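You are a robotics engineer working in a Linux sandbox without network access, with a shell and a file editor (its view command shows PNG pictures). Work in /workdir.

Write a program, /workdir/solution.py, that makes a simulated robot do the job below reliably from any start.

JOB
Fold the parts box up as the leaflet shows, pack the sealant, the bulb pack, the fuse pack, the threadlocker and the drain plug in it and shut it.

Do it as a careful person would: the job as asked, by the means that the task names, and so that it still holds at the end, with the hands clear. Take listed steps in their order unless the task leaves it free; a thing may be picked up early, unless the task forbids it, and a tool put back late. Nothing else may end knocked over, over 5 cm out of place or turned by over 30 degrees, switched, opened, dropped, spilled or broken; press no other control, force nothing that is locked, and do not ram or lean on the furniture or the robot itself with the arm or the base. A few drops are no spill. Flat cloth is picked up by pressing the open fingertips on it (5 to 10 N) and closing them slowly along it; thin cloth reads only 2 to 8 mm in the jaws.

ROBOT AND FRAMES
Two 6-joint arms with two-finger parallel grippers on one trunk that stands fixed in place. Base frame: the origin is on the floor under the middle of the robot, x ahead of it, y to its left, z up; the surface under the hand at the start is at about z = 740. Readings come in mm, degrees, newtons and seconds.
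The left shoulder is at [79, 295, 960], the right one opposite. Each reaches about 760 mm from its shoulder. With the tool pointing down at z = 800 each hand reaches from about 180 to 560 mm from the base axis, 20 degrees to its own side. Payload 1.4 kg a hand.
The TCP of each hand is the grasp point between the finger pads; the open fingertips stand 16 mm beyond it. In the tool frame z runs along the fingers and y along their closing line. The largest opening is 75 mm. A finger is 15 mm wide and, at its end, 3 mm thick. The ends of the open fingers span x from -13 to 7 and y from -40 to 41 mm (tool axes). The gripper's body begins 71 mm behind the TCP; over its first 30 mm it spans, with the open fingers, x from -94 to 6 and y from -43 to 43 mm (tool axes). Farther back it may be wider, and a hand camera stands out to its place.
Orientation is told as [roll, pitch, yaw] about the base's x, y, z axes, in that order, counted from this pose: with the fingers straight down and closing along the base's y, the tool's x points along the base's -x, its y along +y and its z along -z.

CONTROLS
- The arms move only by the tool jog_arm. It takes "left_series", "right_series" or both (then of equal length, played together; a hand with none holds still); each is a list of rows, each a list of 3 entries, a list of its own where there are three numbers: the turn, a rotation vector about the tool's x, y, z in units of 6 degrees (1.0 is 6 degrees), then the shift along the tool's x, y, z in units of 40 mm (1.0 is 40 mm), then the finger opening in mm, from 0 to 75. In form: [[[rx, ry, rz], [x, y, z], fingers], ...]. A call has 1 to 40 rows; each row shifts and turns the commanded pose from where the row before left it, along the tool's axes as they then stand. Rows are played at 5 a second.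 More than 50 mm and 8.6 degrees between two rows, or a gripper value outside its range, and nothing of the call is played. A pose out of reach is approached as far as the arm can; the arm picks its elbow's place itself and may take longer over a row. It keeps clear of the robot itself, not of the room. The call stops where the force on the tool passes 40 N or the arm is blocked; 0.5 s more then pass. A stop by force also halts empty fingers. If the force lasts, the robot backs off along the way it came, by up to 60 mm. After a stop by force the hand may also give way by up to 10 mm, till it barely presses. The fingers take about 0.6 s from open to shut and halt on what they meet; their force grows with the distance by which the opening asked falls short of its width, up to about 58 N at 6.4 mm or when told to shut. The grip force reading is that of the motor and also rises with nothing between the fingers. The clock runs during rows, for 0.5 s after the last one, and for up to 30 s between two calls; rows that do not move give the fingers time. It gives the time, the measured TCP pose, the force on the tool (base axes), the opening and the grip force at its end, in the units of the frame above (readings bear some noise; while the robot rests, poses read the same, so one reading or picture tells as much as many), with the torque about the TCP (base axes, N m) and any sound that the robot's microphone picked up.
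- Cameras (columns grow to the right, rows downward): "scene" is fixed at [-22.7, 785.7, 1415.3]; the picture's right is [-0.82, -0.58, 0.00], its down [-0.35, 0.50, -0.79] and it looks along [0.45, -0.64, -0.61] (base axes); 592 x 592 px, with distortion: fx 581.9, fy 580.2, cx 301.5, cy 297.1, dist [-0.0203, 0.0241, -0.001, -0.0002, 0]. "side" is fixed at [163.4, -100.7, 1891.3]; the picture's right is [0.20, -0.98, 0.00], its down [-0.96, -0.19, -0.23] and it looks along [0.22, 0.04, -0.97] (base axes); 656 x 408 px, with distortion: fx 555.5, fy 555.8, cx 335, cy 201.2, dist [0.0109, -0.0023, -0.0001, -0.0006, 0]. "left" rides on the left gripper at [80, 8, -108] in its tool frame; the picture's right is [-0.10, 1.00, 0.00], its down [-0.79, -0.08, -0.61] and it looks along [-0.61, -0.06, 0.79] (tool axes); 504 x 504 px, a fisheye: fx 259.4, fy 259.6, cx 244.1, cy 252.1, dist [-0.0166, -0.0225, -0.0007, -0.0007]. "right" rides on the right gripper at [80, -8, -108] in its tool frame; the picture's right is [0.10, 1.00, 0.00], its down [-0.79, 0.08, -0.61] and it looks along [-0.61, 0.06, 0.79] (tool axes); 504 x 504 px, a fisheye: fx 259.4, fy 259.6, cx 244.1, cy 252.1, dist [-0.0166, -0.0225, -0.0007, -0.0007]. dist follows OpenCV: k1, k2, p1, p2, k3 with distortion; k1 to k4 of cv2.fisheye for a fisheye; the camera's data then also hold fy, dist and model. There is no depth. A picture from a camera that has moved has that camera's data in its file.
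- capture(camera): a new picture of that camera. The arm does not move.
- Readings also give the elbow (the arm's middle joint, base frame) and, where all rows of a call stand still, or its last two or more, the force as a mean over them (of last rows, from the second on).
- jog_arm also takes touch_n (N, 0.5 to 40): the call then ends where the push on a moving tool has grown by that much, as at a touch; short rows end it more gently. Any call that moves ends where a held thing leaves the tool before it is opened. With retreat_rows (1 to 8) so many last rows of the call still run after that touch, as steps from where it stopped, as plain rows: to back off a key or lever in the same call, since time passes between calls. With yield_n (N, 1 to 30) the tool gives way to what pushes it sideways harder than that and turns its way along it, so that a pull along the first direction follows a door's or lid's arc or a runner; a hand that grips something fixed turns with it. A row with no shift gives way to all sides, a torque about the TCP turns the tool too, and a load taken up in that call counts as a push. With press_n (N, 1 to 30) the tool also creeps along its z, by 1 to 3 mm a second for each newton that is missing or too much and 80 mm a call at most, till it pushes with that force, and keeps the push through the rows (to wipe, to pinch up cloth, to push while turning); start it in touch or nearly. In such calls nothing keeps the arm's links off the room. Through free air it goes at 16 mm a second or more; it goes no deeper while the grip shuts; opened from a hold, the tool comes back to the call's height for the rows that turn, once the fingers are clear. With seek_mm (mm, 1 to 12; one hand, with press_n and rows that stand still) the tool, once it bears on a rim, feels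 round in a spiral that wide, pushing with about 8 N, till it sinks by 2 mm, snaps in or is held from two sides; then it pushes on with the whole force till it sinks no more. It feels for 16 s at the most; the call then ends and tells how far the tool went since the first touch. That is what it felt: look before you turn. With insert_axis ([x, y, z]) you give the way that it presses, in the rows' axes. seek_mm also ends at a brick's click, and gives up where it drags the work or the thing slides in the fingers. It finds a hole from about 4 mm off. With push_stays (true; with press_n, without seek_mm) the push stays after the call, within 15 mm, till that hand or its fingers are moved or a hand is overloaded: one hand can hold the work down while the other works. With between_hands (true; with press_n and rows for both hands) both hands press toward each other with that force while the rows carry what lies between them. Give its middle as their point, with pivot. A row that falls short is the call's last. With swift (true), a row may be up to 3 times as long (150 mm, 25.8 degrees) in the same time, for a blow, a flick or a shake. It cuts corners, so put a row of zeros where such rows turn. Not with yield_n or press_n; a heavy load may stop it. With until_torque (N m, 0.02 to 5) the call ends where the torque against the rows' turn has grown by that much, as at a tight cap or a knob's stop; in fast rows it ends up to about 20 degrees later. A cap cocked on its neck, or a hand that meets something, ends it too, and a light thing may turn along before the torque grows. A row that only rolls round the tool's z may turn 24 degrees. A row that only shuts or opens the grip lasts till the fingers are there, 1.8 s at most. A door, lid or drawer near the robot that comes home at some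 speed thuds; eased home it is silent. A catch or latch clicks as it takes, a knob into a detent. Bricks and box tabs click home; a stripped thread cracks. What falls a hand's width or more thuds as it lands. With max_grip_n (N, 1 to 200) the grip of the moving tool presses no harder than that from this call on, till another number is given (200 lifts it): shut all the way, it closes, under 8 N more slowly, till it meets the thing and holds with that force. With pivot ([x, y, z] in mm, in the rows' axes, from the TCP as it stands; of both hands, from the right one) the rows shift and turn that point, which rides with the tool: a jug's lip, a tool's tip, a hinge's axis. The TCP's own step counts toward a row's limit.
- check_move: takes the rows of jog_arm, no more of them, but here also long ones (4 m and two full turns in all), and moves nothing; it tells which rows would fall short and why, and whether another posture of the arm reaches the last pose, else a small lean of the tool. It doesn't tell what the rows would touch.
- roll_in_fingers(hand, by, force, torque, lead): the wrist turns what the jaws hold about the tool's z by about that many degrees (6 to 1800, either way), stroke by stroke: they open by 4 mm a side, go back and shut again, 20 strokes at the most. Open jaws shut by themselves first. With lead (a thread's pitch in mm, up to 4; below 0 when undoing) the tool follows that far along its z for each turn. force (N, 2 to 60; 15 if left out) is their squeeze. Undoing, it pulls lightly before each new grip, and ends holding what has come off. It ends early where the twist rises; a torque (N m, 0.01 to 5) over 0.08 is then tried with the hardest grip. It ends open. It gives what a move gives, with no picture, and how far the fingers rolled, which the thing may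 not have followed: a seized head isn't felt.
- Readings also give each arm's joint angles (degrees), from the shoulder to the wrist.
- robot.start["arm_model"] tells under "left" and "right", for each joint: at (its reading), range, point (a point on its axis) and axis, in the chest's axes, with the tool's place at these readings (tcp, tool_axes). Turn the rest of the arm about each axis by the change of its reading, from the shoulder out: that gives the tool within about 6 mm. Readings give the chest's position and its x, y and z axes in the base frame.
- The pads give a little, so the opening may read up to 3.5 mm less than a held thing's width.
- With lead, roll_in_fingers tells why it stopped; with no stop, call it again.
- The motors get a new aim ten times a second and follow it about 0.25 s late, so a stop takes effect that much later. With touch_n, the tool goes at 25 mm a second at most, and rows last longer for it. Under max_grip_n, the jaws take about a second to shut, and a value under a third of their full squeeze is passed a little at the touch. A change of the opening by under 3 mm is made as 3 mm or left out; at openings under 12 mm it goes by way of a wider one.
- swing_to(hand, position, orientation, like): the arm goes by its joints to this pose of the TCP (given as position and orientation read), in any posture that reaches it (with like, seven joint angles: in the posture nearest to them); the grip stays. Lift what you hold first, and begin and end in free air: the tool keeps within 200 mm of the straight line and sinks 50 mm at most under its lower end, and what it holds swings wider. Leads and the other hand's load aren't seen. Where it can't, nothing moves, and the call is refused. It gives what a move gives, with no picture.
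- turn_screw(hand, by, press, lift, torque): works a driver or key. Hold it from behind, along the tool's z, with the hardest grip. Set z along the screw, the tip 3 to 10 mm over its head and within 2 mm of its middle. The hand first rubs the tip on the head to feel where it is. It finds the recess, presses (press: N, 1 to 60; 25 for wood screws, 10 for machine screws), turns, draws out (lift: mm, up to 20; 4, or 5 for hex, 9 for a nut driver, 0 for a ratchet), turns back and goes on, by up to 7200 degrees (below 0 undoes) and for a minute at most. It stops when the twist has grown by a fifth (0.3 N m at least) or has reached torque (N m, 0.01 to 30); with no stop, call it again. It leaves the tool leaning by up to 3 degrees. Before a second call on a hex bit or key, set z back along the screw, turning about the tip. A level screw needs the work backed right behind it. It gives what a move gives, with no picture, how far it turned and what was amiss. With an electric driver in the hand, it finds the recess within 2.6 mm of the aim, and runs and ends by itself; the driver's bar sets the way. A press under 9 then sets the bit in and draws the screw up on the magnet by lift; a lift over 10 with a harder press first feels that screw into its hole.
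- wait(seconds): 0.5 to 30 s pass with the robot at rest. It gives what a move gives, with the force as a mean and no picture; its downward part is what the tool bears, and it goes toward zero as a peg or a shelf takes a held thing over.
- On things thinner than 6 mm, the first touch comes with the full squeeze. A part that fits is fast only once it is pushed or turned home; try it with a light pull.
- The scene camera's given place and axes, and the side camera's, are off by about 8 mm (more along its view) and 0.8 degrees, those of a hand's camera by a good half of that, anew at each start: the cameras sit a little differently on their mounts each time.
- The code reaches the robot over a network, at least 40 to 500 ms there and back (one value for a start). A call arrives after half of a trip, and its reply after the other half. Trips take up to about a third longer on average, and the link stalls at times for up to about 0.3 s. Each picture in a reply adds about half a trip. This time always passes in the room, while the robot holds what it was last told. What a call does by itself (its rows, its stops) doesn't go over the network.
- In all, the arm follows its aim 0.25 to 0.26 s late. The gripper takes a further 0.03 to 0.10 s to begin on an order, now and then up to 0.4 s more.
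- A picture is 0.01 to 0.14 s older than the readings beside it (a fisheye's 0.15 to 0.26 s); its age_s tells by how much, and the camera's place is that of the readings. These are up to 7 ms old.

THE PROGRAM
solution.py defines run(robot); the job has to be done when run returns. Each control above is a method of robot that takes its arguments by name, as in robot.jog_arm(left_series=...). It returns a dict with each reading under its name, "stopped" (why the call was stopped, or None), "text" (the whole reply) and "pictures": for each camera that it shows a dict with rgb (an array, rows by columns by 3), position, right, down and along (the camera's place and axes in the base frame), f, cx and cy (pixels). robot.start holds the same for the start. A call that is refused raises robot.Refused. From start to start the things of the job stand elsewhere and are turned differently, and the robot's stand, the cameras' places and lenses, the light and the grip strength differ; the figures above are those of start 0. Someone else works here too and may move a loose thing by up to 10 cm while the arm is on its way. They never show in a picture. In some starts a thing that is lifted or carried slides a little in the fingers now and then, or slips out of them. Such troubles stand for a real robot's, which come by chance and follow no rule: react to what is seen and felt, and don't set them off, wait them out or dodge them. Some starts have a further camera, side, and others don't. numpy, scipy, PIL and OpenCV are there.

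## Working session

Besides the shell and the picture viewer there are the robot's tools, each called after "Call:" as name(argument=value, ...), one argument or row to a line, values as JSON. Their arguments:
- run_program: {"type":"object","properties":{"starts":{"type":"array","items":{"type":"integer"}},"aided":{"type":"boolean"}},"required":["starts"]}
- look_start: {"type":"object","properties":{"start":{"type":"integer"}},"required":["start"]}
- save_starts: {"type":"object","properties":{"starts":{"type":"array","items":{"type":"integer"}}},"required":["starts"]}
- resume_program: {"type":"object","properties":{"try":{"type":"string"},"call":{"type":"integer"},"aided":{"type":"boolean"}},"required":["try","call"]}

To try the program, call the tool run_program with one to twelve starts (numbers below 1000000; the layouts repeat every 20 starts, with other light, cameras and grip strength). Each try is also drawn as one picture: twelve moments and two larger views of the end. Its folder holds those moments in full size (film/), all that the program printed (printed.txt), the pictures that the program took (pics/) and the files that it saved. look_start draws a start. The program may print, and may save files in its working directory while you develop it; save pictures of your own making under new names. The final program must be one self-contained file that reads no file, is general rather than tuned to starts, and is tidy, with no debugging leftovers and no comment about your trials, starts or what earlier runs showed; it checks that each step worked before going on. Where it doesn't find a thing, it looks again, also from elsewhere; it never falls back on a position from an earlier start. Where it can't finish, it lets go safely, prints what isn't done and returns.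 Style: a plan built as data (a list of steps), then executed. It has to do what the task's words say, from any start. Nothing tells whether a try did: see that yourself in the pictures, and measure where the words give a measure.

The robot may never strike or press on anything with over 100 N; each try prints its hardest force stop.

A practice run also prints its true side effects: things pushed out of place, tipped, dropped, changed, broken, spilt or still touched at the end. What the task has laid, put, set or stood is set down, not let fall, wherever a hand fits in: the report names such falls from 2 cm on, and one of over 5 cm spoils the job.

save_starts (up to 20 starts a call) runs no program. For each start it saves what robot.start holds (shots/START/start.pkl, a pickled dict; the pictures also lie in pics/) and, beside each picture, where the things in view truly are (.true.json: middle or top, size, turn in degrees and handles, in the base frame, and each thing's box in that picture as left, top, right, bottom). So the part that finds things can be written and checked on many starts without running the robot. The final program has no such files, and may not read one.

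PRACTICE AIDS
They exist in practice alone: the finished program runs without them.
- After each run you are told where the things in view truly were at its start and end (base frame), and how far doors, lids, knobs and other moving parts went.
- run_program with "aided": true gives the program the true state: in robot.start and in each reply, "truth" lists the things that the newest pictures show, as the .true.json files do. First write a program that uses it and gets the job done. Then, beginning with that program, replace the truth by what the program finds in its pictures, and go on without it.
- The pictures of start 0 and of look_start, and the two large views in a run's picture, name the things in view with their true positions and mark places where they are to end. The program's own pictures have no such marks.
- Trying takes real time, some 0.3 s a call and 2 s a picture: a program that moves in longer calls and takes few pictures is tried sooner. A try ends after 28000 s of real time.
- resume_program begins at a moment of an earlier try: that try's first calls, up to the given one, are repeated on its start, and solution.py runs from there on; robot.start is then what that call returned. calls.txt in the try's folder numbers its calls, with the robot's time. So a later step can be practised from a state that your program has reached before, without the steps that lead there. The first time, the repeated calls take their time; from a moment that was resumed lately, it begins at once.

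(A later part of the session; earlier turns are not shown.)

View /workdir/v/m.png

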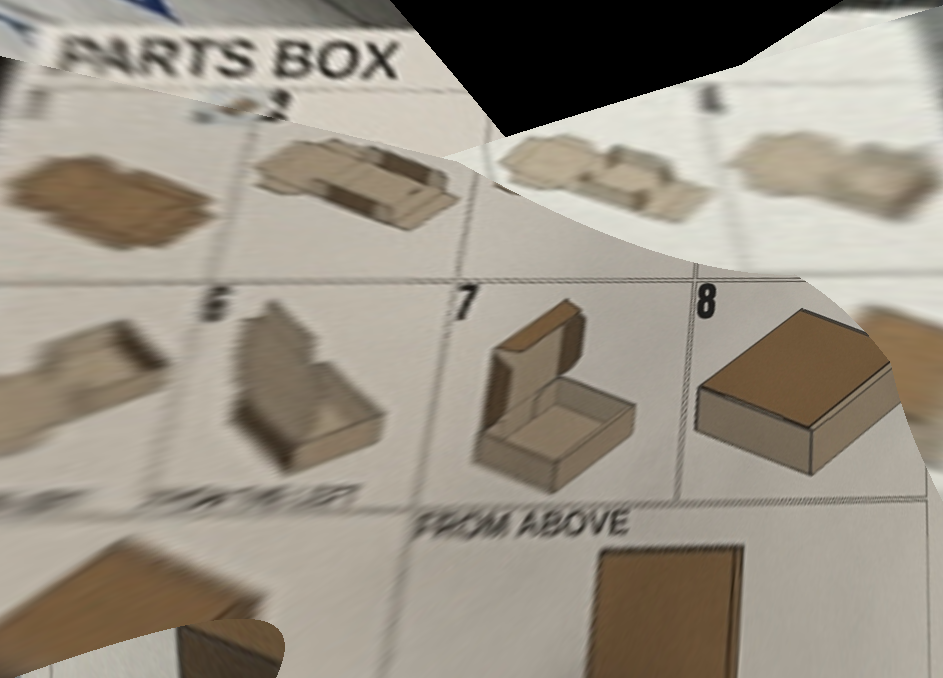

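```bash
cd /workdir/dev; cp -r ../src ../src_A; grep "^\[1[78]\]\|^\[2[0-9]\]" ../runs/099_start64/notes.txt; cat > bw1.py <<'EOF'
from dj import *
def swing_back(self, arm, pitch=30, peak=86):
    def scoop(y, z, force=(0, 0, 0)):
        point, at = vec(0, y, z), fingertip(1, 32) + 6 * X
        return self.way(about(point, X, -45) @ hand_pose(point, 0, pitch, 0, at), 32, force, at)
    def held(wall, opening=0, drawn=0, force=(0,0,0)):
        flap=np.interp(wall,(0,25),(45,25))
        point = self.on_lid("flap", 22 + drawn, CARD / 2, wall, 0, flap)
        return self.way(about(point, X, wall + flap - 90) @ hand_pose(point, 0, pitch,at=HEEL), opening, force)
    edge = self.on_lid("flap", PANELS["flap"].length, 0, self.box.angles["back wall"], 0, self.box.angles["flap"])
    self.bench.approach(arm, lambda: scoop(346, 40))
    self.bench.move(arm, scoop(346, 14), step=15)
    self.bench.move(arm, scoop(346, 5), scoop(edge[1] - 12, 5), scoop(*self.on_lid("flap",22,0,3,0,42)[1:]), held(3, 13), step=5)
    self.bench.move(arm, held(3), still=4, max_grip_n=25);peek(self)
    self.bench.move(arm, *map(held, np.linspace(3, peak, 14)[1:]), step=16, still=1);peek(self)
    self.bench.move(arm, *map(held, np.linspace(peak, 0, 14)[1:]), held(0,force=(0,0,-3)), step=16, still=10);peek(self)
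    self.hands.robot.wait(seconds=10)
    self.bench.move(arm, held(3, 30), held(6, 30, 55), step=15, max_grip_n=200, still=2);peek(self)
    self.hands.robot.wait(seconds=10);peek(self)
def peek(f):
    tap=f.hands.robot
    if isinstance(tap.r,Fake): return
    r=tap.capture(camera='scene');T=Box(f.box.pose);g=truth_into(T,r['truth']);builtins.print(tap.n,{short(n):r1(g[n]) for n in('back wall','lid','flap') if n in g},r1(T.pose[:2,3]),f.back.width)
def plan(job):
    job.fold(Fold('x',swing_back,'back',{},GRIPPING_FRONT,[],{}));job.let_go();peek(job.folder)
    job.folder.press_card(job.folder.front,0,135,30);peek(job.folder)
    builtins.print([t for t in job.bench.hands.robot.fresh.values() if t['name'] in('parts box','parts box front wall')])
EOF
printf "import sys; sys.path.insert(0,'/workdir/dev')\nfrom bw1 import *\ndef run(robot): dev_run(robot,resume=('099_start64',315),plan=plan,finish=False)\n" > ../solution.py
```

```text
[17] @309 t711 press the tabs home [376, -34] -1
[18] @315 t724 fold up the near wing [375, -32] 0
[20] @353 t792 fold up the flap [374, -33] -1
[21] @373 t826 pack the sealant [375, -33] -1
[22] @396 t866 pack the bulb pack [377, -30] -1
[23] @417 t898 pack the fuse pack [376, -28] -1
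[24] @438 t932 pack the threadlocker [378, -32] -1
[25] @461 t971 pack the drain plug [377, -34] -1
[26] @482 t1008 lift the lid [376, -36] -1
[27] @497 t1044 fold up the back wall [374, -31] -1
[28] @503 t1065 tuck the lid in [375, -27] 0
[29] @540 t1124 press the lid home [377, -35] -1
```

```bash
cd /workdir; cat dev/use.sh; cat dev/bw1.py; head -30 solution.py; wc src/*.py
```

```text
#!/bin/bash
# use.sh dev | final
cd /workdir
if [ "$1" = final ]; then python -c "
import sys; sys.path.insert(0,'dev'); import mk; open('solution.py','w').write(mk.source())"
else printf "import sys; sys.path.insert(0,'/workdir/dev')\nfrom dj import *\ndef run(robot): dev_run(robot$2)\n" > solution.py; fi
python -c "import solution" && wc -l solution.py
from dj import *
def swing_back(self, arm, pitch=30, peak=86):
    def scoop(y, z, force=(0, 0, 0)):
        point, at = vec(0, y, z), fingertip(1, 32) + 6 * X
        return self.way(about(point, X, -45) @ hand_pose(point, 0, pitch, 0, at), 32, force, at)
    def held(wall, opening=0, drawn=0, force=(0,0,0)):
        flap=np.interp(wall,(0,25),(45,25))
        point = self.on_lid("flap", 22 + drawn, CARD / 2, wall, 0, flap)
        return self.way(about(point, X, wall + flap - 90) @ hand_pose(point, 0, pitch,at=HEEL), opening, force)
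    edge = self.on_lid("flap", PANELS["flap"].length, 0, self.box.angles["back wall"], 0, self.box.angles["flap"])
    self.bench.approach(arm, lambda: scoop(346, 40))
    self.bench.move(arm, scoop(346, 14), step=15)
    self.bench.move(arm, scoop(346, 5), scoop(edge[1] - 12, 5), scoop(*self.on_lid("flap",22,0,3,0,42)[1:]), held(3, 13), step=5)
    self.bench.move(arm, held(3), still=4, max_grip_n=25);peek(self)
    self.bench.move(arm, *map(held, np.linspace(3, peak, 14)[1:]), step=16, still=1);peek(self)
    self.bench.move(arm, *map(held, np.linspace(peak, 0, 14)[1:]), held(0,force=(0,0,-3)), step=16, still=10);peek(self)
    self.hands.robot.wait(seconds=10)
    self.bench.move(arm, held(3, 30), held(6, 30, 55), step=15, max_grip_n=200, still=2);peek(self)
    self.hands.robot.wait(seconds=10);peek(self)
def peek(f):
    tap=f.hands.robot
    if isinstance(tap.r,Fake): return
    r=tap.capture(camera='scene');T=Box(f.box.pose);g=truth_into(T,r['truth']);builtins.print(tap.n,{short(n):r1(g[n]) for n in('back wall','lid','flap') if n in g},r1(T.pose[:2,3]),f.back.width)
def plan(job):
    job.fold(Fold('x',swing_back,'back',{},GRIPPING_FRONT,[],{}));job.let_go();peek(job.folder)
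    job.folder.press_card(job.folder.front,0,135,30);peek(job.folder)
    builtins.print([t for t in job.bench.hands.robot.fresh.values() if t['name'] in('parts box','parts box front wall')])
import sys; sys.path.insert(0,'/workdir/dev')
from bw1 import *
def run(robot): dev_run(robot,resume=('099_start64',315),plan=plan,finish=False)
   215   1087   7562 src/p1_geometry.py
   116    720   5188 src/p2_box.py
   477   3333  24795 src/p3_vision.py
    61    406   3123 src/p45_calib.py
   189   1144  10049 src/p4_motion.py
   273   1724  14157 src/p5_bench.py
   448   3181  26981 src/p6_fold.py
   308   1991  16741 src/p7_pack.py
   194    995   9043 src/p8_plan.py
  2281  14581 117639 total
```

Call:
resume_program(
  try="099_start64",
  call=315,
  aided=true,
)

```text
start 64: the program ran to its end; ended at 813 s after 33 calls; force stops 0; side effects: kit box back is still touched; picture: runs/100_start64/film.png
truly, at the start (base frame, mm): parts box middle [482.0, 3.0, 741.0], turned -2.0 degrees; sealant middle [426.0, -310.0, 751.0], turned -28.0 degrees; parts box inside top [482.0, 5.0, 743.0], turned -2.0 degrees; bulb pack middle [319.0, -212.0, 751.0], turned -124.0 degrees; fuse pack middle [498.0, -396.0, 749.0], turned 148.0 degrees; threadlocker middle [237.0, 324.0, 750.0], turned -104.0 degrees; drain plug middle [349.0, 532.0, 751.0], turned -120.0 degrees; parts box left back ear middle [358.0, 115.0, 741.0], turned to 0.0 degrees (shut 90.0, open 0.0); parts box left lid wing middle [372.0, 222.0, 741.0], turned to 0.0 degrees (shut 90.0, open 0.0); parts box back wall middle [486.0, 111.0, 741.0], turned to -0.0 degrees (shut 90.0, open 0.0); parts box lid middle [489.0, 214.0, 741.0], turned to 0.0 degrees (shut 90.0, open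 0.0); parts box left side middle [354.0, 7.0, 741.0], turned to 0.0 degrees (shut 90.0, open 0.0); parts box left front ear middle [351.0, -100.0, 741.0], turned to -0.0 degrees (shut 90.0, open 0.0); parts box lid flap middle [492.0, 313.0, 741.0], turned to 0.0 degrees (shut 90.0, open 0.0); parts box inner wall middle [477.0, -164.0, 741.0], turned to -0.0 degrees (shut 90.0, open 0.0); parts box wall top middle [478.0, -135.0, 741.0], turned to -0.0 degrees (shut 90.0, open 0.0)
truly, at the end (base frame, mm): parts box middle [375.0, -36.0, 748.0], turned -1.0 degrees; sealant middle [427.0, -444.0, 751.0], turned -25.0 degrees; parts box inside top [375.0, -34.0, 750.0], turned -1.0 degrees; bulb pack middle [323.0, -384.0, 751.0], turned -180.0 degrees; fuse pack middle [498.0, -396.0, 749.0], turned 148.0 degrees; threadlocker middle [305.0, 429.0, 750.0], turned -180.0 degrees; drain plug middle [349.0, 532.0, 751.0], turned -120.0 degrees; parts box back wall middle [377.0, 72.0, 741.0], turned to 4.9 degrees (shut 90.0, open 0.0); parts box lid middle [378.0, 175.0, 741.0], turned to 0.0 degrees (shut 90.0, open 0.0); parts box left back ear middle [304.0, 47.0, 768.0], turned to 87.9 degrees (shut 90.0, open 0.0); parts box right back ear middle [448.0, 44.0, 768.0], turned to 88.7 degrees (shut 90.0, open 0.0); parts box lid flap middle [379.0, 272.0, 750.0], turned to 21.8 degrees (shut 90.0, open 0.0); parts box left lid wing middle [261.0, 180.0, 747.0], turned to 16.8 degrees (shut 90.0, open 0.0); parts box right lid wing middle [494.0, 177.0, 748.0], turned to 17.9 degrees (shut 90.0, open 0.0); parts box left side middle [274.0, -32.0, 775.0], turned to 90.0 degrees (shut 90.0, open 0.0); parts box right side middle [476.0, -35.0, 775.0], turned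 to 90.6 degrees (shut 90.0, open 0.0)
truly, parts that move: parts box left back ear turns from 90 (shut) to 0 (open) degrees: 0 at the start, -71.2 to 155.4 on the way, 87.9 at the end; parts box left lid wing turns from 90 (shut) to 0 (open) degrees: 0 at the start, 0 to 42.3 on the way, 16.8 at the end; parts box back wall turns from 90 (shut) to 0 (open) degrees: -0 at the start, -0.8 to 4.9 on the way, 4.9 at the end; parts box lid turns from 90 (shut) to 0 (open) degrees: 0 at the start, -0.8 to 12.7 on the way, 0 at the end; parts box left side turns from 90 (shut) to 0 (open) degrees: 0 at the start, 0 to 158.6 on the way, 90 at the end; parts box left front ear turns from 90 (shut) to 0 (open) degrees: -0 at the start, -68.3 to 151.4 on the way, 89.6 at the end; parts box lid flap turns from 90 (shut) to 0 (open) degrees: 0 at the start, 0 to 44.6 on the way, 21.8 at the end; parts box inner wall turns from 90 (shut) to 0 (open) degrees: -0 at the start, -0 to 111.1 on the way, 90.2 at the end
328 {'lid': 3, 'flap': 39} [376, -37] 2.3
330 {'lid': 13, 'flap': 25} [375, -37] 2.3
332 {'lid': -1, 'flap': 43} [376, -35] 2.3
335 {'lid': -1, 'flap': 22} [376, -35] 30.4
337 {'lid': -1, 'flap': 22} [376, -35] 30.4
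340 {'lid': -1, 'flap': 22} [375, -36] 30.4
348 {'BW': 5, 'lid': 0, 'flap': 22} [375, -36] 30.4
[{'name': 'parts box', 'centre': [375.0, -36.0, 748.0], 'size': [203.0, 163.0, 3.0], 'yaw': -1.0, 'tilt': 5, 'foot_top_z': [740.0, 757.0]}]
fails [] left None t 813
```

```bash
cd /workdir; cat src/p6_fold.py
```

```text
# ---------------------------------------------------------------- folding

HEEL = vec(7, 0, 16)                                    # what touches first when the hand leans to its camera's side
HANDY = (359, 389)                                      # the span of x in which the hands reach all of the box
SPINE = [(0, -80, 0), (0, 200, 0)]
SPOTS = {"front": [("inner wall", -165), ("front wall", -110), ("floor", -20)],
         "back": [("flap", 308), ("lid", 240), ("far wing", 228), ("lid", 170)]}


class Folder:
    """The hand movements that fold the box. Poses are told in the box's frame."""

    def __init__(self, bench):
        self.bench, self.box, self.hands = bench, bench.box, bench.hands
        names = ("left", "right") if self.box.mirrored else ("right", "left")
        self.front, self.back = (bench.arms[name] for name in names)
        self.arms = {"front": self.front, "back": self.back}
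        self.spans = self.choose_spans()
        self.span = self.spans["far"]

    def way(self, pose, opening=None, force=(0, 0, 0), at=fingertip()):
        flip = vec(1, -1, 1) if self.box.mirrored else 1
        return Way(self.box.tool_pose(pose), opening, self.box.pose[:3, :3] @ np.asarray(force, float), at * flip)

    def raise_hand(self, arm, height=70):
        """Takes off any force, then lifts the fingertips straight up to that height."""
        rise = TABLE + height - apply(arm.aim, fingertip())[2]
        self.bench.move(arm, Way(arm.aim), Way(shifted(arm.aim, Z * max(0, rise))), step=20)

    # ---- bringing the blank to where both hands can work at it

    def lying_at(self, x):
        return (MIRROR if self.box.mirrored else np.eye(4)) @ frame(None, (x, -38, TABLE))

    def choose_spans(self):
        """Where the box may lie: off the stand to work on its far side, off the chest to work on its near side,
        and far enough on the table to press behind its near creases."""
        outline = np.c_[RIM_POINT, np.zeros(len(RIM_POINT))]
        far = next((x for x in range(HANDY[1], 338, -2) if self.bench.gap_to_fixtures(carried(outline, self.lying_at(x))) > 9), 338)
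        spans = {name: (min(HANDY[0], most - 16), most) for name, most in (("far", far), ("near", min(HANDY[1], far + 28)))}
        least = np.clip(self.bench.table_edge + 96, spans["near"][0], 400)
        return spans | {"borne": (least, max(spans["near"][1], least + 16))}

    def station_in(self, span):
        return self.lying_at(np.clip(np.mean(HANDY), span[0] + 8, span[1] - 8))

    @property
    def station(self):
        return self.station_in(self.span)

    def astray(self):
        """How far the floor's rim or the lid's lies off its place at the station; sideways it counts half."""
        return (abs(apply(self.box.pose, SPINE) - apply(self.station, SPINE)) * (1, 0.5, 0)).max()

    def in_span(self):
        return self.astray() < 20 and all(self.span[0] < x < self.span[1] for x in apply(self.box.pose, SPINE)[:, 0])

    def pressing(self, arm, spot, z, force=0, opening=24):
        x, y, pitch, turned = spot
        yaw = (90 - turned) * (1 if arm is self.front else -1)
        return self.way(hand_pose((x, y, z), yaw, pitch, at=HEEL), opening, (0, 0, -force), HEEL)

    def slid(self, pose, share=1):
        """A pressing hand's pose on the way to the station. It goes a little farther, as the card lags behind it."""
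        move, start = self.station @ inverse(self.box.pose), self.box.pose[:3, 3]
        path = (move @ pose - pose)[:3, 3]
        lag = min(12, 4.5 + 0.15 * norm(path)) * unit(path) - 3 * X
        return shifted(about(start, Z, heading(move) * share) @ pose, (self.station[:3, 3] - start + lag) * share)

    def spot_to_slide(self, role):
        """Where a hand can press on flat card and reach all the way to the station."""
        arm, frames = self.arms[role], panel_frames(self.box.angles)

        def ease(spot):
            low, high = (self.pressing(arm, spot, z).pose for z in (2, 70))
            poses = [low, high, self.slid(low), self.slid(high)]
            body = arm.balls_at(arm.reach(shifted(low, 12 * Z))[0], 60)[:HAND_BALL_COUNT]
            return min(8, self.box.gap(body) - 3, *(self.bench.leeway(arm, pose, 60) for pose in poses))

        return max(((x, y, pitch, turned) for name, y in SPOTS[role] if apply(frames[name], (0, y, 0))[2] < 4
                    for x in (0, -45, 45, 108) if inside_outline(vec(x, y)[None], PANELS[name].outline)[0]
                    for pitch in (15, 30, 45) for turned in (0, 25, 50, 75, -25)), key=ease)

    def slide_to_station(self, press=13):
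        """Both hands press on the card and slide it over the table. The soft arms catch up as the press eases."""
        def heels():
            return np.array([apply(arm.pose, HEEL) * (1, 1, 0) for arm in spots])

        spots = {arm: self.spot_to_slide(role) for role, arm in self.arms.items()}
        for arm, spot in spots.items():
            self.bench.travel(arm, self.pressing(arm, spot, 70, opening=60))
        for heights, step in (([(10, 0)], 20), ([(2, 0), (2, press)], 4)):
            self.hands.move({arm: [self.pressing(arm, spot, *height, None) for height in heights]
                             for arm, spot in spots.items()}, step=step)
        paths, before = {}, heels()
        count = int(max(norm((self.slid(arm.aim) - arm.aim)[:3, 3]) for arm in spots) / 8) + 2
        for arm in spots:
            poses = [self.slid(arm.aim, share) for share in np.linspace(0, 1, count)]
            force = press * (0.35 * unit((poses[1] - poses[0])[:3, 3]) - Z)
            easing = [Way(poses[-1], None, force * share, HEEL) for share in np.linspace(0.9, 0.2, 8)]
            paths[arm] = [Way(pose, None, force, HEEL) for pose in poses] + easing
        self.hands.move(paths, step=20, still=1)
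        after = before + 0.85 * (heels() - before)
        yaw = math.degrees(math.asin(np.cross(unit(before[1] - before[0]), unit(after[1] - after[0]))[2]))
        self.box.pose = shifted(about(before[0], Z, yaw) @ self.box.pose, after[0] - before[0])
        for arm in spots:
            arm.aim = shifted(arm.pose, 3 * Z)
        self.hands.move({arm: [Way(arm.aim), Way(shifted(arm.aim, 68 * Z))] for arm in spots}, step=20)
        self.bench.measure(self.front)

    def lead_to_station(self):
        """One hand takes the box by its finished front wall and leads it over the table."""
        self.bench.go_to(self.back, *PARKED)
        self.grip_front(self.front)
        self.bench.note_box_at(self.station)
        self.hands.track(self.front, [self.gripping_front(28, 0, 2)], step=6, rotation=2)
        self.ungrip_front(self.front)
        self.bench.measure(self.front)

    # ---- holding the box for the other hand

    def press_card(self, arm, x, y, pitch=40):
        """Presses the card on the table with the fingertips."""
        def at_height(z, force=0):
            return self.pressing(arm, (x, y, pitch, 0), z, force)

        self.bench.approach(arm, lambda: at_height(75))
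        self.bench.move(arm, at_height(12), step=20)
        self.bench.move(arm, at_height(2), at_height(2, 22), step=4)

    def gripping_front(self, z, opening, force=0):
        return self.way(hand_pose((30, -78, z), 0, 10), opening, (0, 0, -force))

    def grip_front(self, arm):
        """Grips the front wall, so that the box can neither slide nor tip."""
        self.bench.approach(arm, lambda: self.gripping_front(90, 32))
        self.bench.move(arm, self.gripping_front(28, 32), step=12)
        self.bench.move(arm, self.gripping_front(28, 0), still=4, max_grip_n=35)
        self.bench.move(arm, self.gripping_front(28, 0, 10))

    def ungrip_front(self, arm):
        self.bench.move(arm, self.gripping_front(28, 0), self.gripping_front(28, 32), max_grip_n=200)
        self.bench.move(arm, self.gripping_front(90, 32), step=15, still=2)

    def on_front(self, y, z, force=0):
        at = fingertip(1, 14)
        return self.way(hand_pose((40, y, z), 0, 0, 55, at), 14, (0, 0, -force), at)

    def press_front(self, arm):
        """Presses on the front wall's top, with the hand leaning out of the lid's way."""
        self.bench.approach(arm, lambda: self.on_front(-95, 95))
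        self.bench.move(arm, self.on_front(-78, 63), step=12)
        self.bench.move(arm, self.on_front(-77.5, 55), self.on_front(-77.5, 55, 18), step=4)

    def free_front(self, arm):
        self.bench.move(arm, self.on_front(-77, 56), self.on_front(-85, 62), self.on_front(-135, 66), step=10)

    # ---- single panels

    def break_crease(self, arm, name, along, yaw, pitch=0, angle=45, press=27, inward=0.14):
        """Lifts a flat panel: one fingertip presses behind the crease, the other takes its edge, and the hand rolls."""
        panel = PANELS[name]
        out, axis = panel.outward, fold_axis(name)
        behind = 16 if name == "inner wall" else 9      # the wall top is too narrow to press on
        span = panel.length + behind
        inner = -np.sign(rz(yaw)[:, 1] @ out)
        point = panel.hinge + abs(axis) * along - behind * out + Z * (CARD / 2 - 1)

        def rolled(by, opening, height=0, force=0, command=None):
            at = fingertip(inner, opening) + vec(6 * (pitch > 0), 0, 0)
            pose = about(point, axis, by - 3.5) @ hand_pose(point, yaw, pitch, at=at)
            return self.way(shifted(pose, Z * height), opening if command is None else command, -force * (Z + inward * out), at)

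        wide, tight = min(75, span + 7), span - 3
        self.bench.approach(arm, lambda: rolled(6, wide, 35))
        self.bench.move(arm, rolled(6, wide, 9), step=20)
        self.bench.move(arm, rolled(4, wide), rolled(0, wide, force=press), step=4)
        self.bench.move(arm, rolled(0, tight, force=press, command=0), still=4, max_grip_n=17)
        self.bench.move(arm, *(rolled(by, tight, force=np.interp(by, (24, 42), (press, press - 6)), command=0)
                               for by in range(3, angle + 1, 3)), step=12)
        self.bench.move(arm, rolled(angle, tight, force=press - 9, command=wide), rolled(angle, wide),
                        rolled(angle - 10, wide, 50), step=15, still=2, max_grip_n=200)

    def fold_over(self, arm, name, along, yaw, pitch, peak, press, dwell, roll=0, opening=56, look_from=16):
        """Takes a raised panel by its edge, folds it over as far as `peak` and keeps it pressed there."""
        panel, start = PANELS[name], min(88, self.box.angles[name])
        out, axis, length, radius = panel.outward, fold_axis(name), panel.length, 35
        hinge = panel.hinge + abs(axis) * along
        at = fingertip(np.sign(rz(yaw)[:, 1] @ out), opening) + 6 * X

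        def tip(u, z, push=0, toward=90):
            c, s = cos_sin(toward)
            return self.way(hand_pose(hinge + u * out + z * Z, yaw, pitch, roll, at), opening, push * (c * Z - s * out), at)

        def behind(angle, push=0, gap=1.4):
            (c, s), lever = cos_sin(angle), np.interp(angle, (120, 150), (radius, length - 13.5))
            return tip(lever * c + gap * s, lever * s - gap * c, push, min(160, 1.25 * angle - 22.5))

        def felt():
            spot = apply(inverse(self.box.pose) @ arm.pose, tip(0, 0).at) - hinge
            return math.degrees(math.atan2(spot[2], spot @ out)) % 360

        def resistance(angle):
            return 5 * min(1, (angle - start + 5) / 55)

        def at_edge(angle):
            c, s = cos_sin(angle)
            below = np.interp(angle, (start, start + 30), (depth, 9))
            return tip(length * c - 9 * max(0, 1 - angle / 70), length * s - below, resistance(angle))

        edge = length * vec(*cos_sin(start))
        depth = min(edge[1] - 4, length - radius)
        self.bench.approach(arm, lambda: tip(edge[0] + 10, edge[1] + 35))
        self.bench.move(arm, tip(edge[0] + 10, edge[1] - depth), step=15)
        self.bench.move(arm, *map(at_edge, np.arange(start, 94, 8)))
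        ways = [behind(angle, resistance(angle)) for angle in (104, 120, 136) if angle <= peak]
        trim = self.hands.track(arm, ways, within=4, step=5)
        if peak > 136:
            self.bench.move(arm, *(behind(136 + (peak - 136) * share, 5 + (press - 5) * share)._replace(trim=trim * (1 - share))
                                   for share in (0.3, 0.6, 1)), step=4, still=2)
            for more in (4, 8):
                if felt() < peak - 1:
                    self.bench.move(arm, behind(peak, press + more), still=2)
        self.hands.robot.wait(seconds=dwell)
        self.bench.move(arm, *(behind(angle, gap=4) for angle in np.arange(peak - 10, 85, -12)),
                        tip(16, radius), tip(16, length + 25), tip(look_from, length + 30), step=14, still=2)

    def fold_ear(self, arm, side, end, peak, dwell, pitch=0):
        """Grips an ear of a standing side and turns it in about its crease, as far as `peak`."""
        s, e = {"far": 1, "near": -1}[side], {"back": 1, "front": -1}[end]
        wall = side + " side"
        hinge = vec(101.5 * s, 78.2 * e, 35)
        grip = hand_pose(hinge + Y * e * (39 + 5 * s), -90 * s * e, np.interp(self.box.pose[0, 3], (370, 386), (pitch, 0)))
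        rest = self.box.angles[f"{side} {end} ear"]

        def turned(angle, opening, height=0, lean=88, first=-90):
            """Up to the angle `first` the fingers only push the ear, and the hand does not turn with it."""
            pose = about(hinge, Z, s * e * angle) @ grip
            pose = about(apply(pose, fingertip()), Z, s * e * max(0, first - angle)) @ pose
            return self.way(shifted(about(PANELS[wall].hinge, fold_axis(wall), lean - 90) @ pose, Z * height), opening)

        def ease(first):
            return min(8, *(self.bench.leeway(arm, turned(angle, 0, first=first).pose, 50) for angle in (rest, first)))

        first = max(np.arange(rest, rest + 70, 3), key=ease)
        wide, lean = min(75, 30 + first - rest), self.box.angles[wall]
        self.bench.approach(arm, lambda: turned(rest, wide, 55, lean, first))
        self.bench.move(arm, turned(rest, wide, 0, lean, first), step=15)
        self.bench.move(arm, *(turned(rest + (first - rest) * share, wide * (1 - share) + 13 * share, first=first)
                               for share in (0.25, 0.5, 0.75, 1)))
        self.bench.move(arm, turned(first, 0), still=4, max_grip_n=25)
        self.bench.move(arm, *(turned(angle, 0) for angle in np.linspace(first, peak, 20)[1:]),
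                        step=10, rotation=8, still=5 * dwell)
        self.bench.move(arm, *(turned(angle, 0) for angle in np.linspace(peak, 86, 9)[1:]), turned(86, 0, lean=95),
                        step=10, rotation=8.2)
        self.bench.move(arm, turned(86, 26, lean=95), still=1, max_grip_n=200)
        self.bench.move(arm, turned(86, 26, 55, 95), step=20, still=2)

    # ---- the double front wall

    @staticmethod
    def on_inner_wall(wall, curl, along):
        """A point on the inner wall's outer face, `along` from its crease."""
        return apply(panel_frames(FLAT | {"front wall": wall, "inner wall": curl})["inner wall"], (0, -141.3 - along, 0))

    def raise_front(self, arm, x=-5, pitch=30):
        """Scoops under the inner wall's edge, grips it, curls it over and raises the front wall with it."""
        def scoop(point, force=(0, 0, 0)):
            at = fingertip(-1, 32) + 6 * X
            return self.way(about(point, X, 45) @ hand_pose(point + x * X, 0, pitch, 0, at), 32, force, at)

        def held(wall, curl, opening=0, drawn=0, force=(0, 0, 0)):
            point = self.on_inner_wall(wall, curl, 22 + drawn) + x * X
            pose = hand_pose(point, 0, pitch, 0, fingertip(-1, CARD) + 6 * X)
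            return self.way(about(point, X, 90 - wall - curl) @ pose, opening, force)

        self.bench.approach(arm, lambda: scoop(vec(0, -206, 40)))
        edge = self.on_inner_wall(self.box.angles["front wall"], self.box.angles["inner wall"], 50.9)
        self.bench.move(arm, scoop(vec(0, -206, 14)), step=15)
        self.bench.move(arm, scoop(vec(0, -206, 6)), scoop(vec(0, edge[1] + 12, 6)),
                        scoop(self.on_inner_wall(8, 37, 22), (0, 2, 2)), held(8, 37, 13), step=5)
        self.bench.move(arm, held(8, 37), still=4, max_grip_n=40)
        path = [held(8 + 82 * share, 37 + 3 * share, force=(0, 2 + 2 * share, -2.5)) for share in np.linspace(0, 1, 16)[1:]]
        self.bench.move(arm, *path, step=10, rotation=7.5, still=1)
        self.hands.track(arm, path[-1:], within=4, still=10)
        self.bench.move(arm, held(70, 34), held(52, 26), step=10, rotation=7.5)
        self.bench.move(arm, held(52, 26, 22), held(52, 26, 22, 55), step=15, max_grip_n=200, still=2)

    def break_wall_top(self, arm, x=-5, pitch=30):
        """Grips the inner wall and the narrow wall top together and bends them about the front wall's upper crease."""
        def held(wall, facing, opening=0, drawn=0):
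            crease = apply(panel_frames(FLAT | {"front wall": wall})["front wall"], PANELS["wall top"].hinge + x * X)
            pose = hand_pose(crease + (drawn - 1) * Z, 0, pitch, 0, HEEL)
            return self.way(about(crease, X, 90 - facing) @ pose, opening, at=HEEL)

        rest = np.cumsum([self.box.angles["front wall"], self.box.angles["inner wall"]])
        self.bench.approach(arm, lambda: held(*rest, 24, 80))
        self.bench.move(arm, held(*rest, 24, 15), step=15)
        self.hands.track(arm, [held(*rest, 24)], within=1.5, times=2)
        self.bench.move(arm, held(*rest), still=4, max_grip_n=200)
        self.bench.move(arm, *(held(*angles) for angles in np.linspace(rest, (90, 135), 9)[1:]), rotation=7.5, still=3)
        self.bench.move(arm, held(70, 100), held(52, 75), step=10, rotation=7.5)
        self.bench.move(arm, held(52, 75, 24), held(52, 75, 24, 80), step=15, still=2)

    def roll_front(self, arm, along=32):
        """One fingertip turns the inner wall down over the ears; then both fingers squeeze it home."""
        def prongs(point, roll, opening, force=(0, 0)):
            at = fingertip(1, opening)
            return self.way(hand_pose(point, 0, 0, roll, at), opening, (0, *force), at)

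        def pushing(facing):
            wall = np.interp(facing, (first, max(160, first + 50)), (rest, 91))
            roll, inward, down = (np.interp(facing, (140, 160, 180, 215, 245), values) for values in (
                (45, 42, 28, 5, 0), (3, 5, 5, 4, 2), (1, 2, 3, 4, 3)))
            point = self.on_inner_wall(wall, facing - wall, along + np.interp(facing, (200, 245), (0, 6)))
            outside = -83.5 - 48 * cos_sin(wall)[0] - 20 * (facing < 135)
            return prongs(point, roll, min(75, (point[1] - outside) / cos_sin(roll)[0]), (inward, -down))

        rest = self.box.angles["front wall"]
        first = rest + self.box.angles["inner wall"]
        touch = self.on_inner_wall(rest, first - rest, along)
        self.bench.approach(arm, lambda: prongs(touch + vec(0, -45, 25), 45, 50))
        self.bench.move(arm, prongs(touch + vec(0, -14, 2), 45, 50), step=15)
        self.hands.track(arm, map(pushing, np.arange(245, first + 5, -17)[::-1]), step=6, times=2, within=4)
        self.bench.move(arm, prongs((0, -55, 20), 0, 36, (-1, -3)), prongs((0, -52, 12), -3, 38, (0, -3)),
                        prongs((0, -51, 5), -5, 40, (0, -5)), step=4, still=1)
        self.hook_tabs(arm)

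    def hook_tabs(self, arm):
        """Squeezes the inner wall upright at its foot, then rolls the hand, which shears the tabs down into their slots."""
        def squeezing(roll, opening, down, height=7, command=0):
            at = fingertip(-1, opening)
            pose = about(vec(0, -83, 53), X, min(0, roll + 5)) @ hand_pose((0, -83, height), 0, 0, max(roll, -5), at)
            return self.way(pose, command, (0, 0, -down), at)

        self.bench.move(arm, squeezing(-5, 26, 3), still=4, max_grip_n=25)
        self.bench.move(arm, squeezing(-5, 16, 2), still=4, max_grip_n=200)
        self.bench.move(arm, squeezing(-3, 10, 4, 9), still=1, max_grip_n=12)
        for roll in (-10, -15, -20):
            self.bench.move(arm, squeezing(roll, 10 - 0.6 * (roll + 5), 7, 9), rotation=3, still=1)
        self.bench.move(arm, squeezing(-20, 19, 0, 13, 24), still=1, max_grip_n=200)
        self.bench.move(arm, squeezing(-20, 25, 0, 17, 34), squeezing(0, 15, 0, 17, 50))
        self.bench.move(arm, squeezing(0, 15, 0, 118, 50), step=20, still=2)

    def press_tabs(self, arm, press=24):
        """Presses on the wall's top, in the middle and then over each tab, until both have clicked home."""
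        def on_top(x, z, force=0):
            return self.way(hand_pose((x, -78, z), 90), 20, (0, 0, -force))

        self.bench.approach(arm, lambda: on_top(0, 85))
        for x in (0, 55, -55):
            self.bench.move(arm, on_top(x, 85), on_top(x, 60), step=10)
            self.bench.move(arm, on_top(x, 55), on_top(x, 55, press), step=4, still=2)
            self.bench.move(arm, on_top(x, 55), on_top(x, 110), step=12, still=2)
            if self.hands.heard.count("click") >= 2:
                break

    # ---- the lid

    @staticmethod
    def on_lid(name, along, depth, wall, lid, flap=0, x=0):
        """A point of the lid or the flap at these angles: `along` from its crease and `depth` from its outer face."""
        angles = FLAT | {"back wall": wall, "lid": lid, "flap": flap}
        return apply(panel_frames(angles)[name], (x, PANELS[name].hinge[1] + along, depth))

    def lift_lid(self, arm, wall=55, pitch=35):
        """Grips the flap and lifts the lid and the back wall with it."""
        rest = self.box.angles["flap"]

        def held(angle, flap, opening=0, drawn=0):
            point = self.on_lid("flap", 24 + drawn, CARD / 2, angle, 0, flap)
            return self.way(about(point, X, angle + flap - 90) @ hand_pose(point, 0, pitch), opening)

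        self.bench.approach(arm, lambda: held(0, rest, 30, 50))
        self.bench.move(arm, held(0, rest, 30), step=12)
        self.bench.move(arm, held(0, rest), still=4, max_grip_n=25)
        self.bench.move(arm, *(held(angle, min(rest, 138 - angle)) for angle in np.linspace(0, wall, 12)[1:]), step=14, still=10)
        self.bench.move(arm, *(held(angle, min(rest, 138 - angle)) for angle in np.linspace(wall, 18, 5)[1:]), step=20)
        self.bench.move(arm, held(18, rest, 36), held(18, rest, 36, 55), step=15, max_grip_n=200, still=2)

    def pushing_lid(self, wall, lid, along=132, gap=0, force=0, pitch=10, x=0):
        point = self.on_lid("lid", along, -gap, wall, lid, x=x)
        roll = np.interp(wall + lid, (90, 170), (-52, -40))
        c, s = cos_sin(wall + lid)
        return self.way(about(point, X, roll) @ hand_pose(point, 0, pitch), 14, force * vec(0, -s, c))

    def raise_back(self, arm):
        """Reaches under the lifted lid, pushes the back wall upright, bends the lid a little and eases off again."""
        self.bench.travel(arm, self.pushing_lid(14, 0, 205))
        self.bench.move(arm, self.pushing_lid(5, 0, 185), self.pushing_lid(5, 0), step=12)
        self.bench.move(arm, *(self.pushing_lid(wall, 0, 132, 4, 1.5) for wall in np.linspace(10, 90, 12)), step=14)
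        self.bench.move(arm, *(self.pushing_lid(91, lid, 132, 3, 1.5) for lid in np.linspace(0, 25, 5)[1:]), step=14, still=10)
        self.bench.move(arm, self.pushing_lid(90, 10, 132, 5), *(self.pushing_lid(wall, 10, 132, 15) for wall in (80, 65, 50, 38)),
                        step=15, still=2)

    def on_top_of_lid(self, lid, reach, roll, opening, force=0, gap=0, wall=88):
        """One fingertip on the lid, `reach` from its front edge."""
        at = fingertip(1, opening)
        point = self.on_lid("lid", PANELS["lid"].length - reach, -gap, wall, lid, x=-15)
        return self.way(hand_pose(point, 0, 18, roll, at), opening, (0, 0, -force), at)

    def on_corner(self, lid, flap, reach, force=(5, -1), low=27, wall=88):
        """One fingertip on the lid, `reach` from its front edge, and the other on the flap."""
        upper = self.on_lid("lid", PANELS["lid"].length - reach, 0, wall, lid)
        line = upper - self.on_lid("flap", low, 0, wall, lid, flap)
        way = self.on_top_of_lid(lid, reach, math.degrees(math.atan2(line[2], line[1])), norm(line), wall=wall)
        return way._replace(force=self.box.pose[:3, :3] @ (0, *force))

    def shut_lid(self, arm):
        """Pushes the lid over, bends the flap in with the other finger and tucks it behind the front wall."""
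        start, bent = self.box.angles["back wall"], min(40, self.box.angles["lid"])
        self.bench.travel(arm, self.pushing_lid(start - 3, self.box.angles["lid"], 132, 22))
        self.bench.move(arm, *(self.pushing_lid(wall, bent, 122, 4, 1, 14, -10) for wall in np.linspace(start, 90, 6)), step=14)
        self.bench.move(arm, *(self.pushing_lid(90, lid, 122, 3, 1, 18, -15) for lid in np.linspace(bent, 44, 6)[1:]), step=14)
        trim = self.hands.track(arm, [self.on_top_of_lid(50, 34, -44, 60), self.on_top_of_lid(50, 38, -22, 60),
                                      self.on_corner(50, 68, 40, (0, 0), 30), self.on_corner(52, 88, 42, (3, -1), 29),
                                      self.on_corner(56, 106, 46)], within=3, step=5)
        for flap in (114, 120, 128):
            trim = self.hands.track(arm, [self.on_corner(64, flap, 54)], within=3, trim=trim, step=5)
            self.hands.track(arm, [self.on_corner(71, flap, 64), self.on_corner(78, flap - 5, 70)],
                             within=3, times=2, trim=trim, step=5)
            down = [self.on_top_of_lid(lid, 70, -18, 75, 2) for lid in (79, 86)]
            self.hands.track(arm, down, within=4, times=2, trim=trim, step=5, rotation=4)
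            if arm.miss(down[-1]) < 10:
                break
            again = [self.on_top_of_lid(72, 52, -18, 75), self.on_corner(74, 70, 52, (0, 0)), self.on_corner(72, 100, 56)]
            self.hands.track(arm, again, within=4, times=2, trim=trim, step=5)
        else:
            raise Trouble("the flap does not go in behind the front wall")
        self.bench.move(arm, self.on_top_of_lid(86, 70, -18, 75, gap=25), self.on_seam(120), step=10, still=2)

    def on_seam(self, z, force=0):
        """One fingertip over the front wall's top and the other over the lid."""
        at = fingertip(-1, 22) + 6 * X
        return self.way(hand_pose((-15, -76.5, z), 0, 25, 0, at), 22, (0, 0, -force), at)

    def press_lid(self, arm):
        """Presses the lid down flush with the front wall, then leaves it to itself for a while."""
        self.bench.approach(arm, lambda: self.on_seam(120))
        self.bench.move(arm, self.on_seam(80), step=12)
        for force in (10, 18, 26):
            self.bench.move(arm, self.on_seam(56, 3), self.on_seam(56, force), step=4, still=2)
            if apply(arm.pose, HEEL)[2] < TABLE + 59:
                break
        self.bench.move(arm, self.on_seam(56), self.on_seam(130), step=10)
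        self.hands.robot.wait(seconds=8)
```

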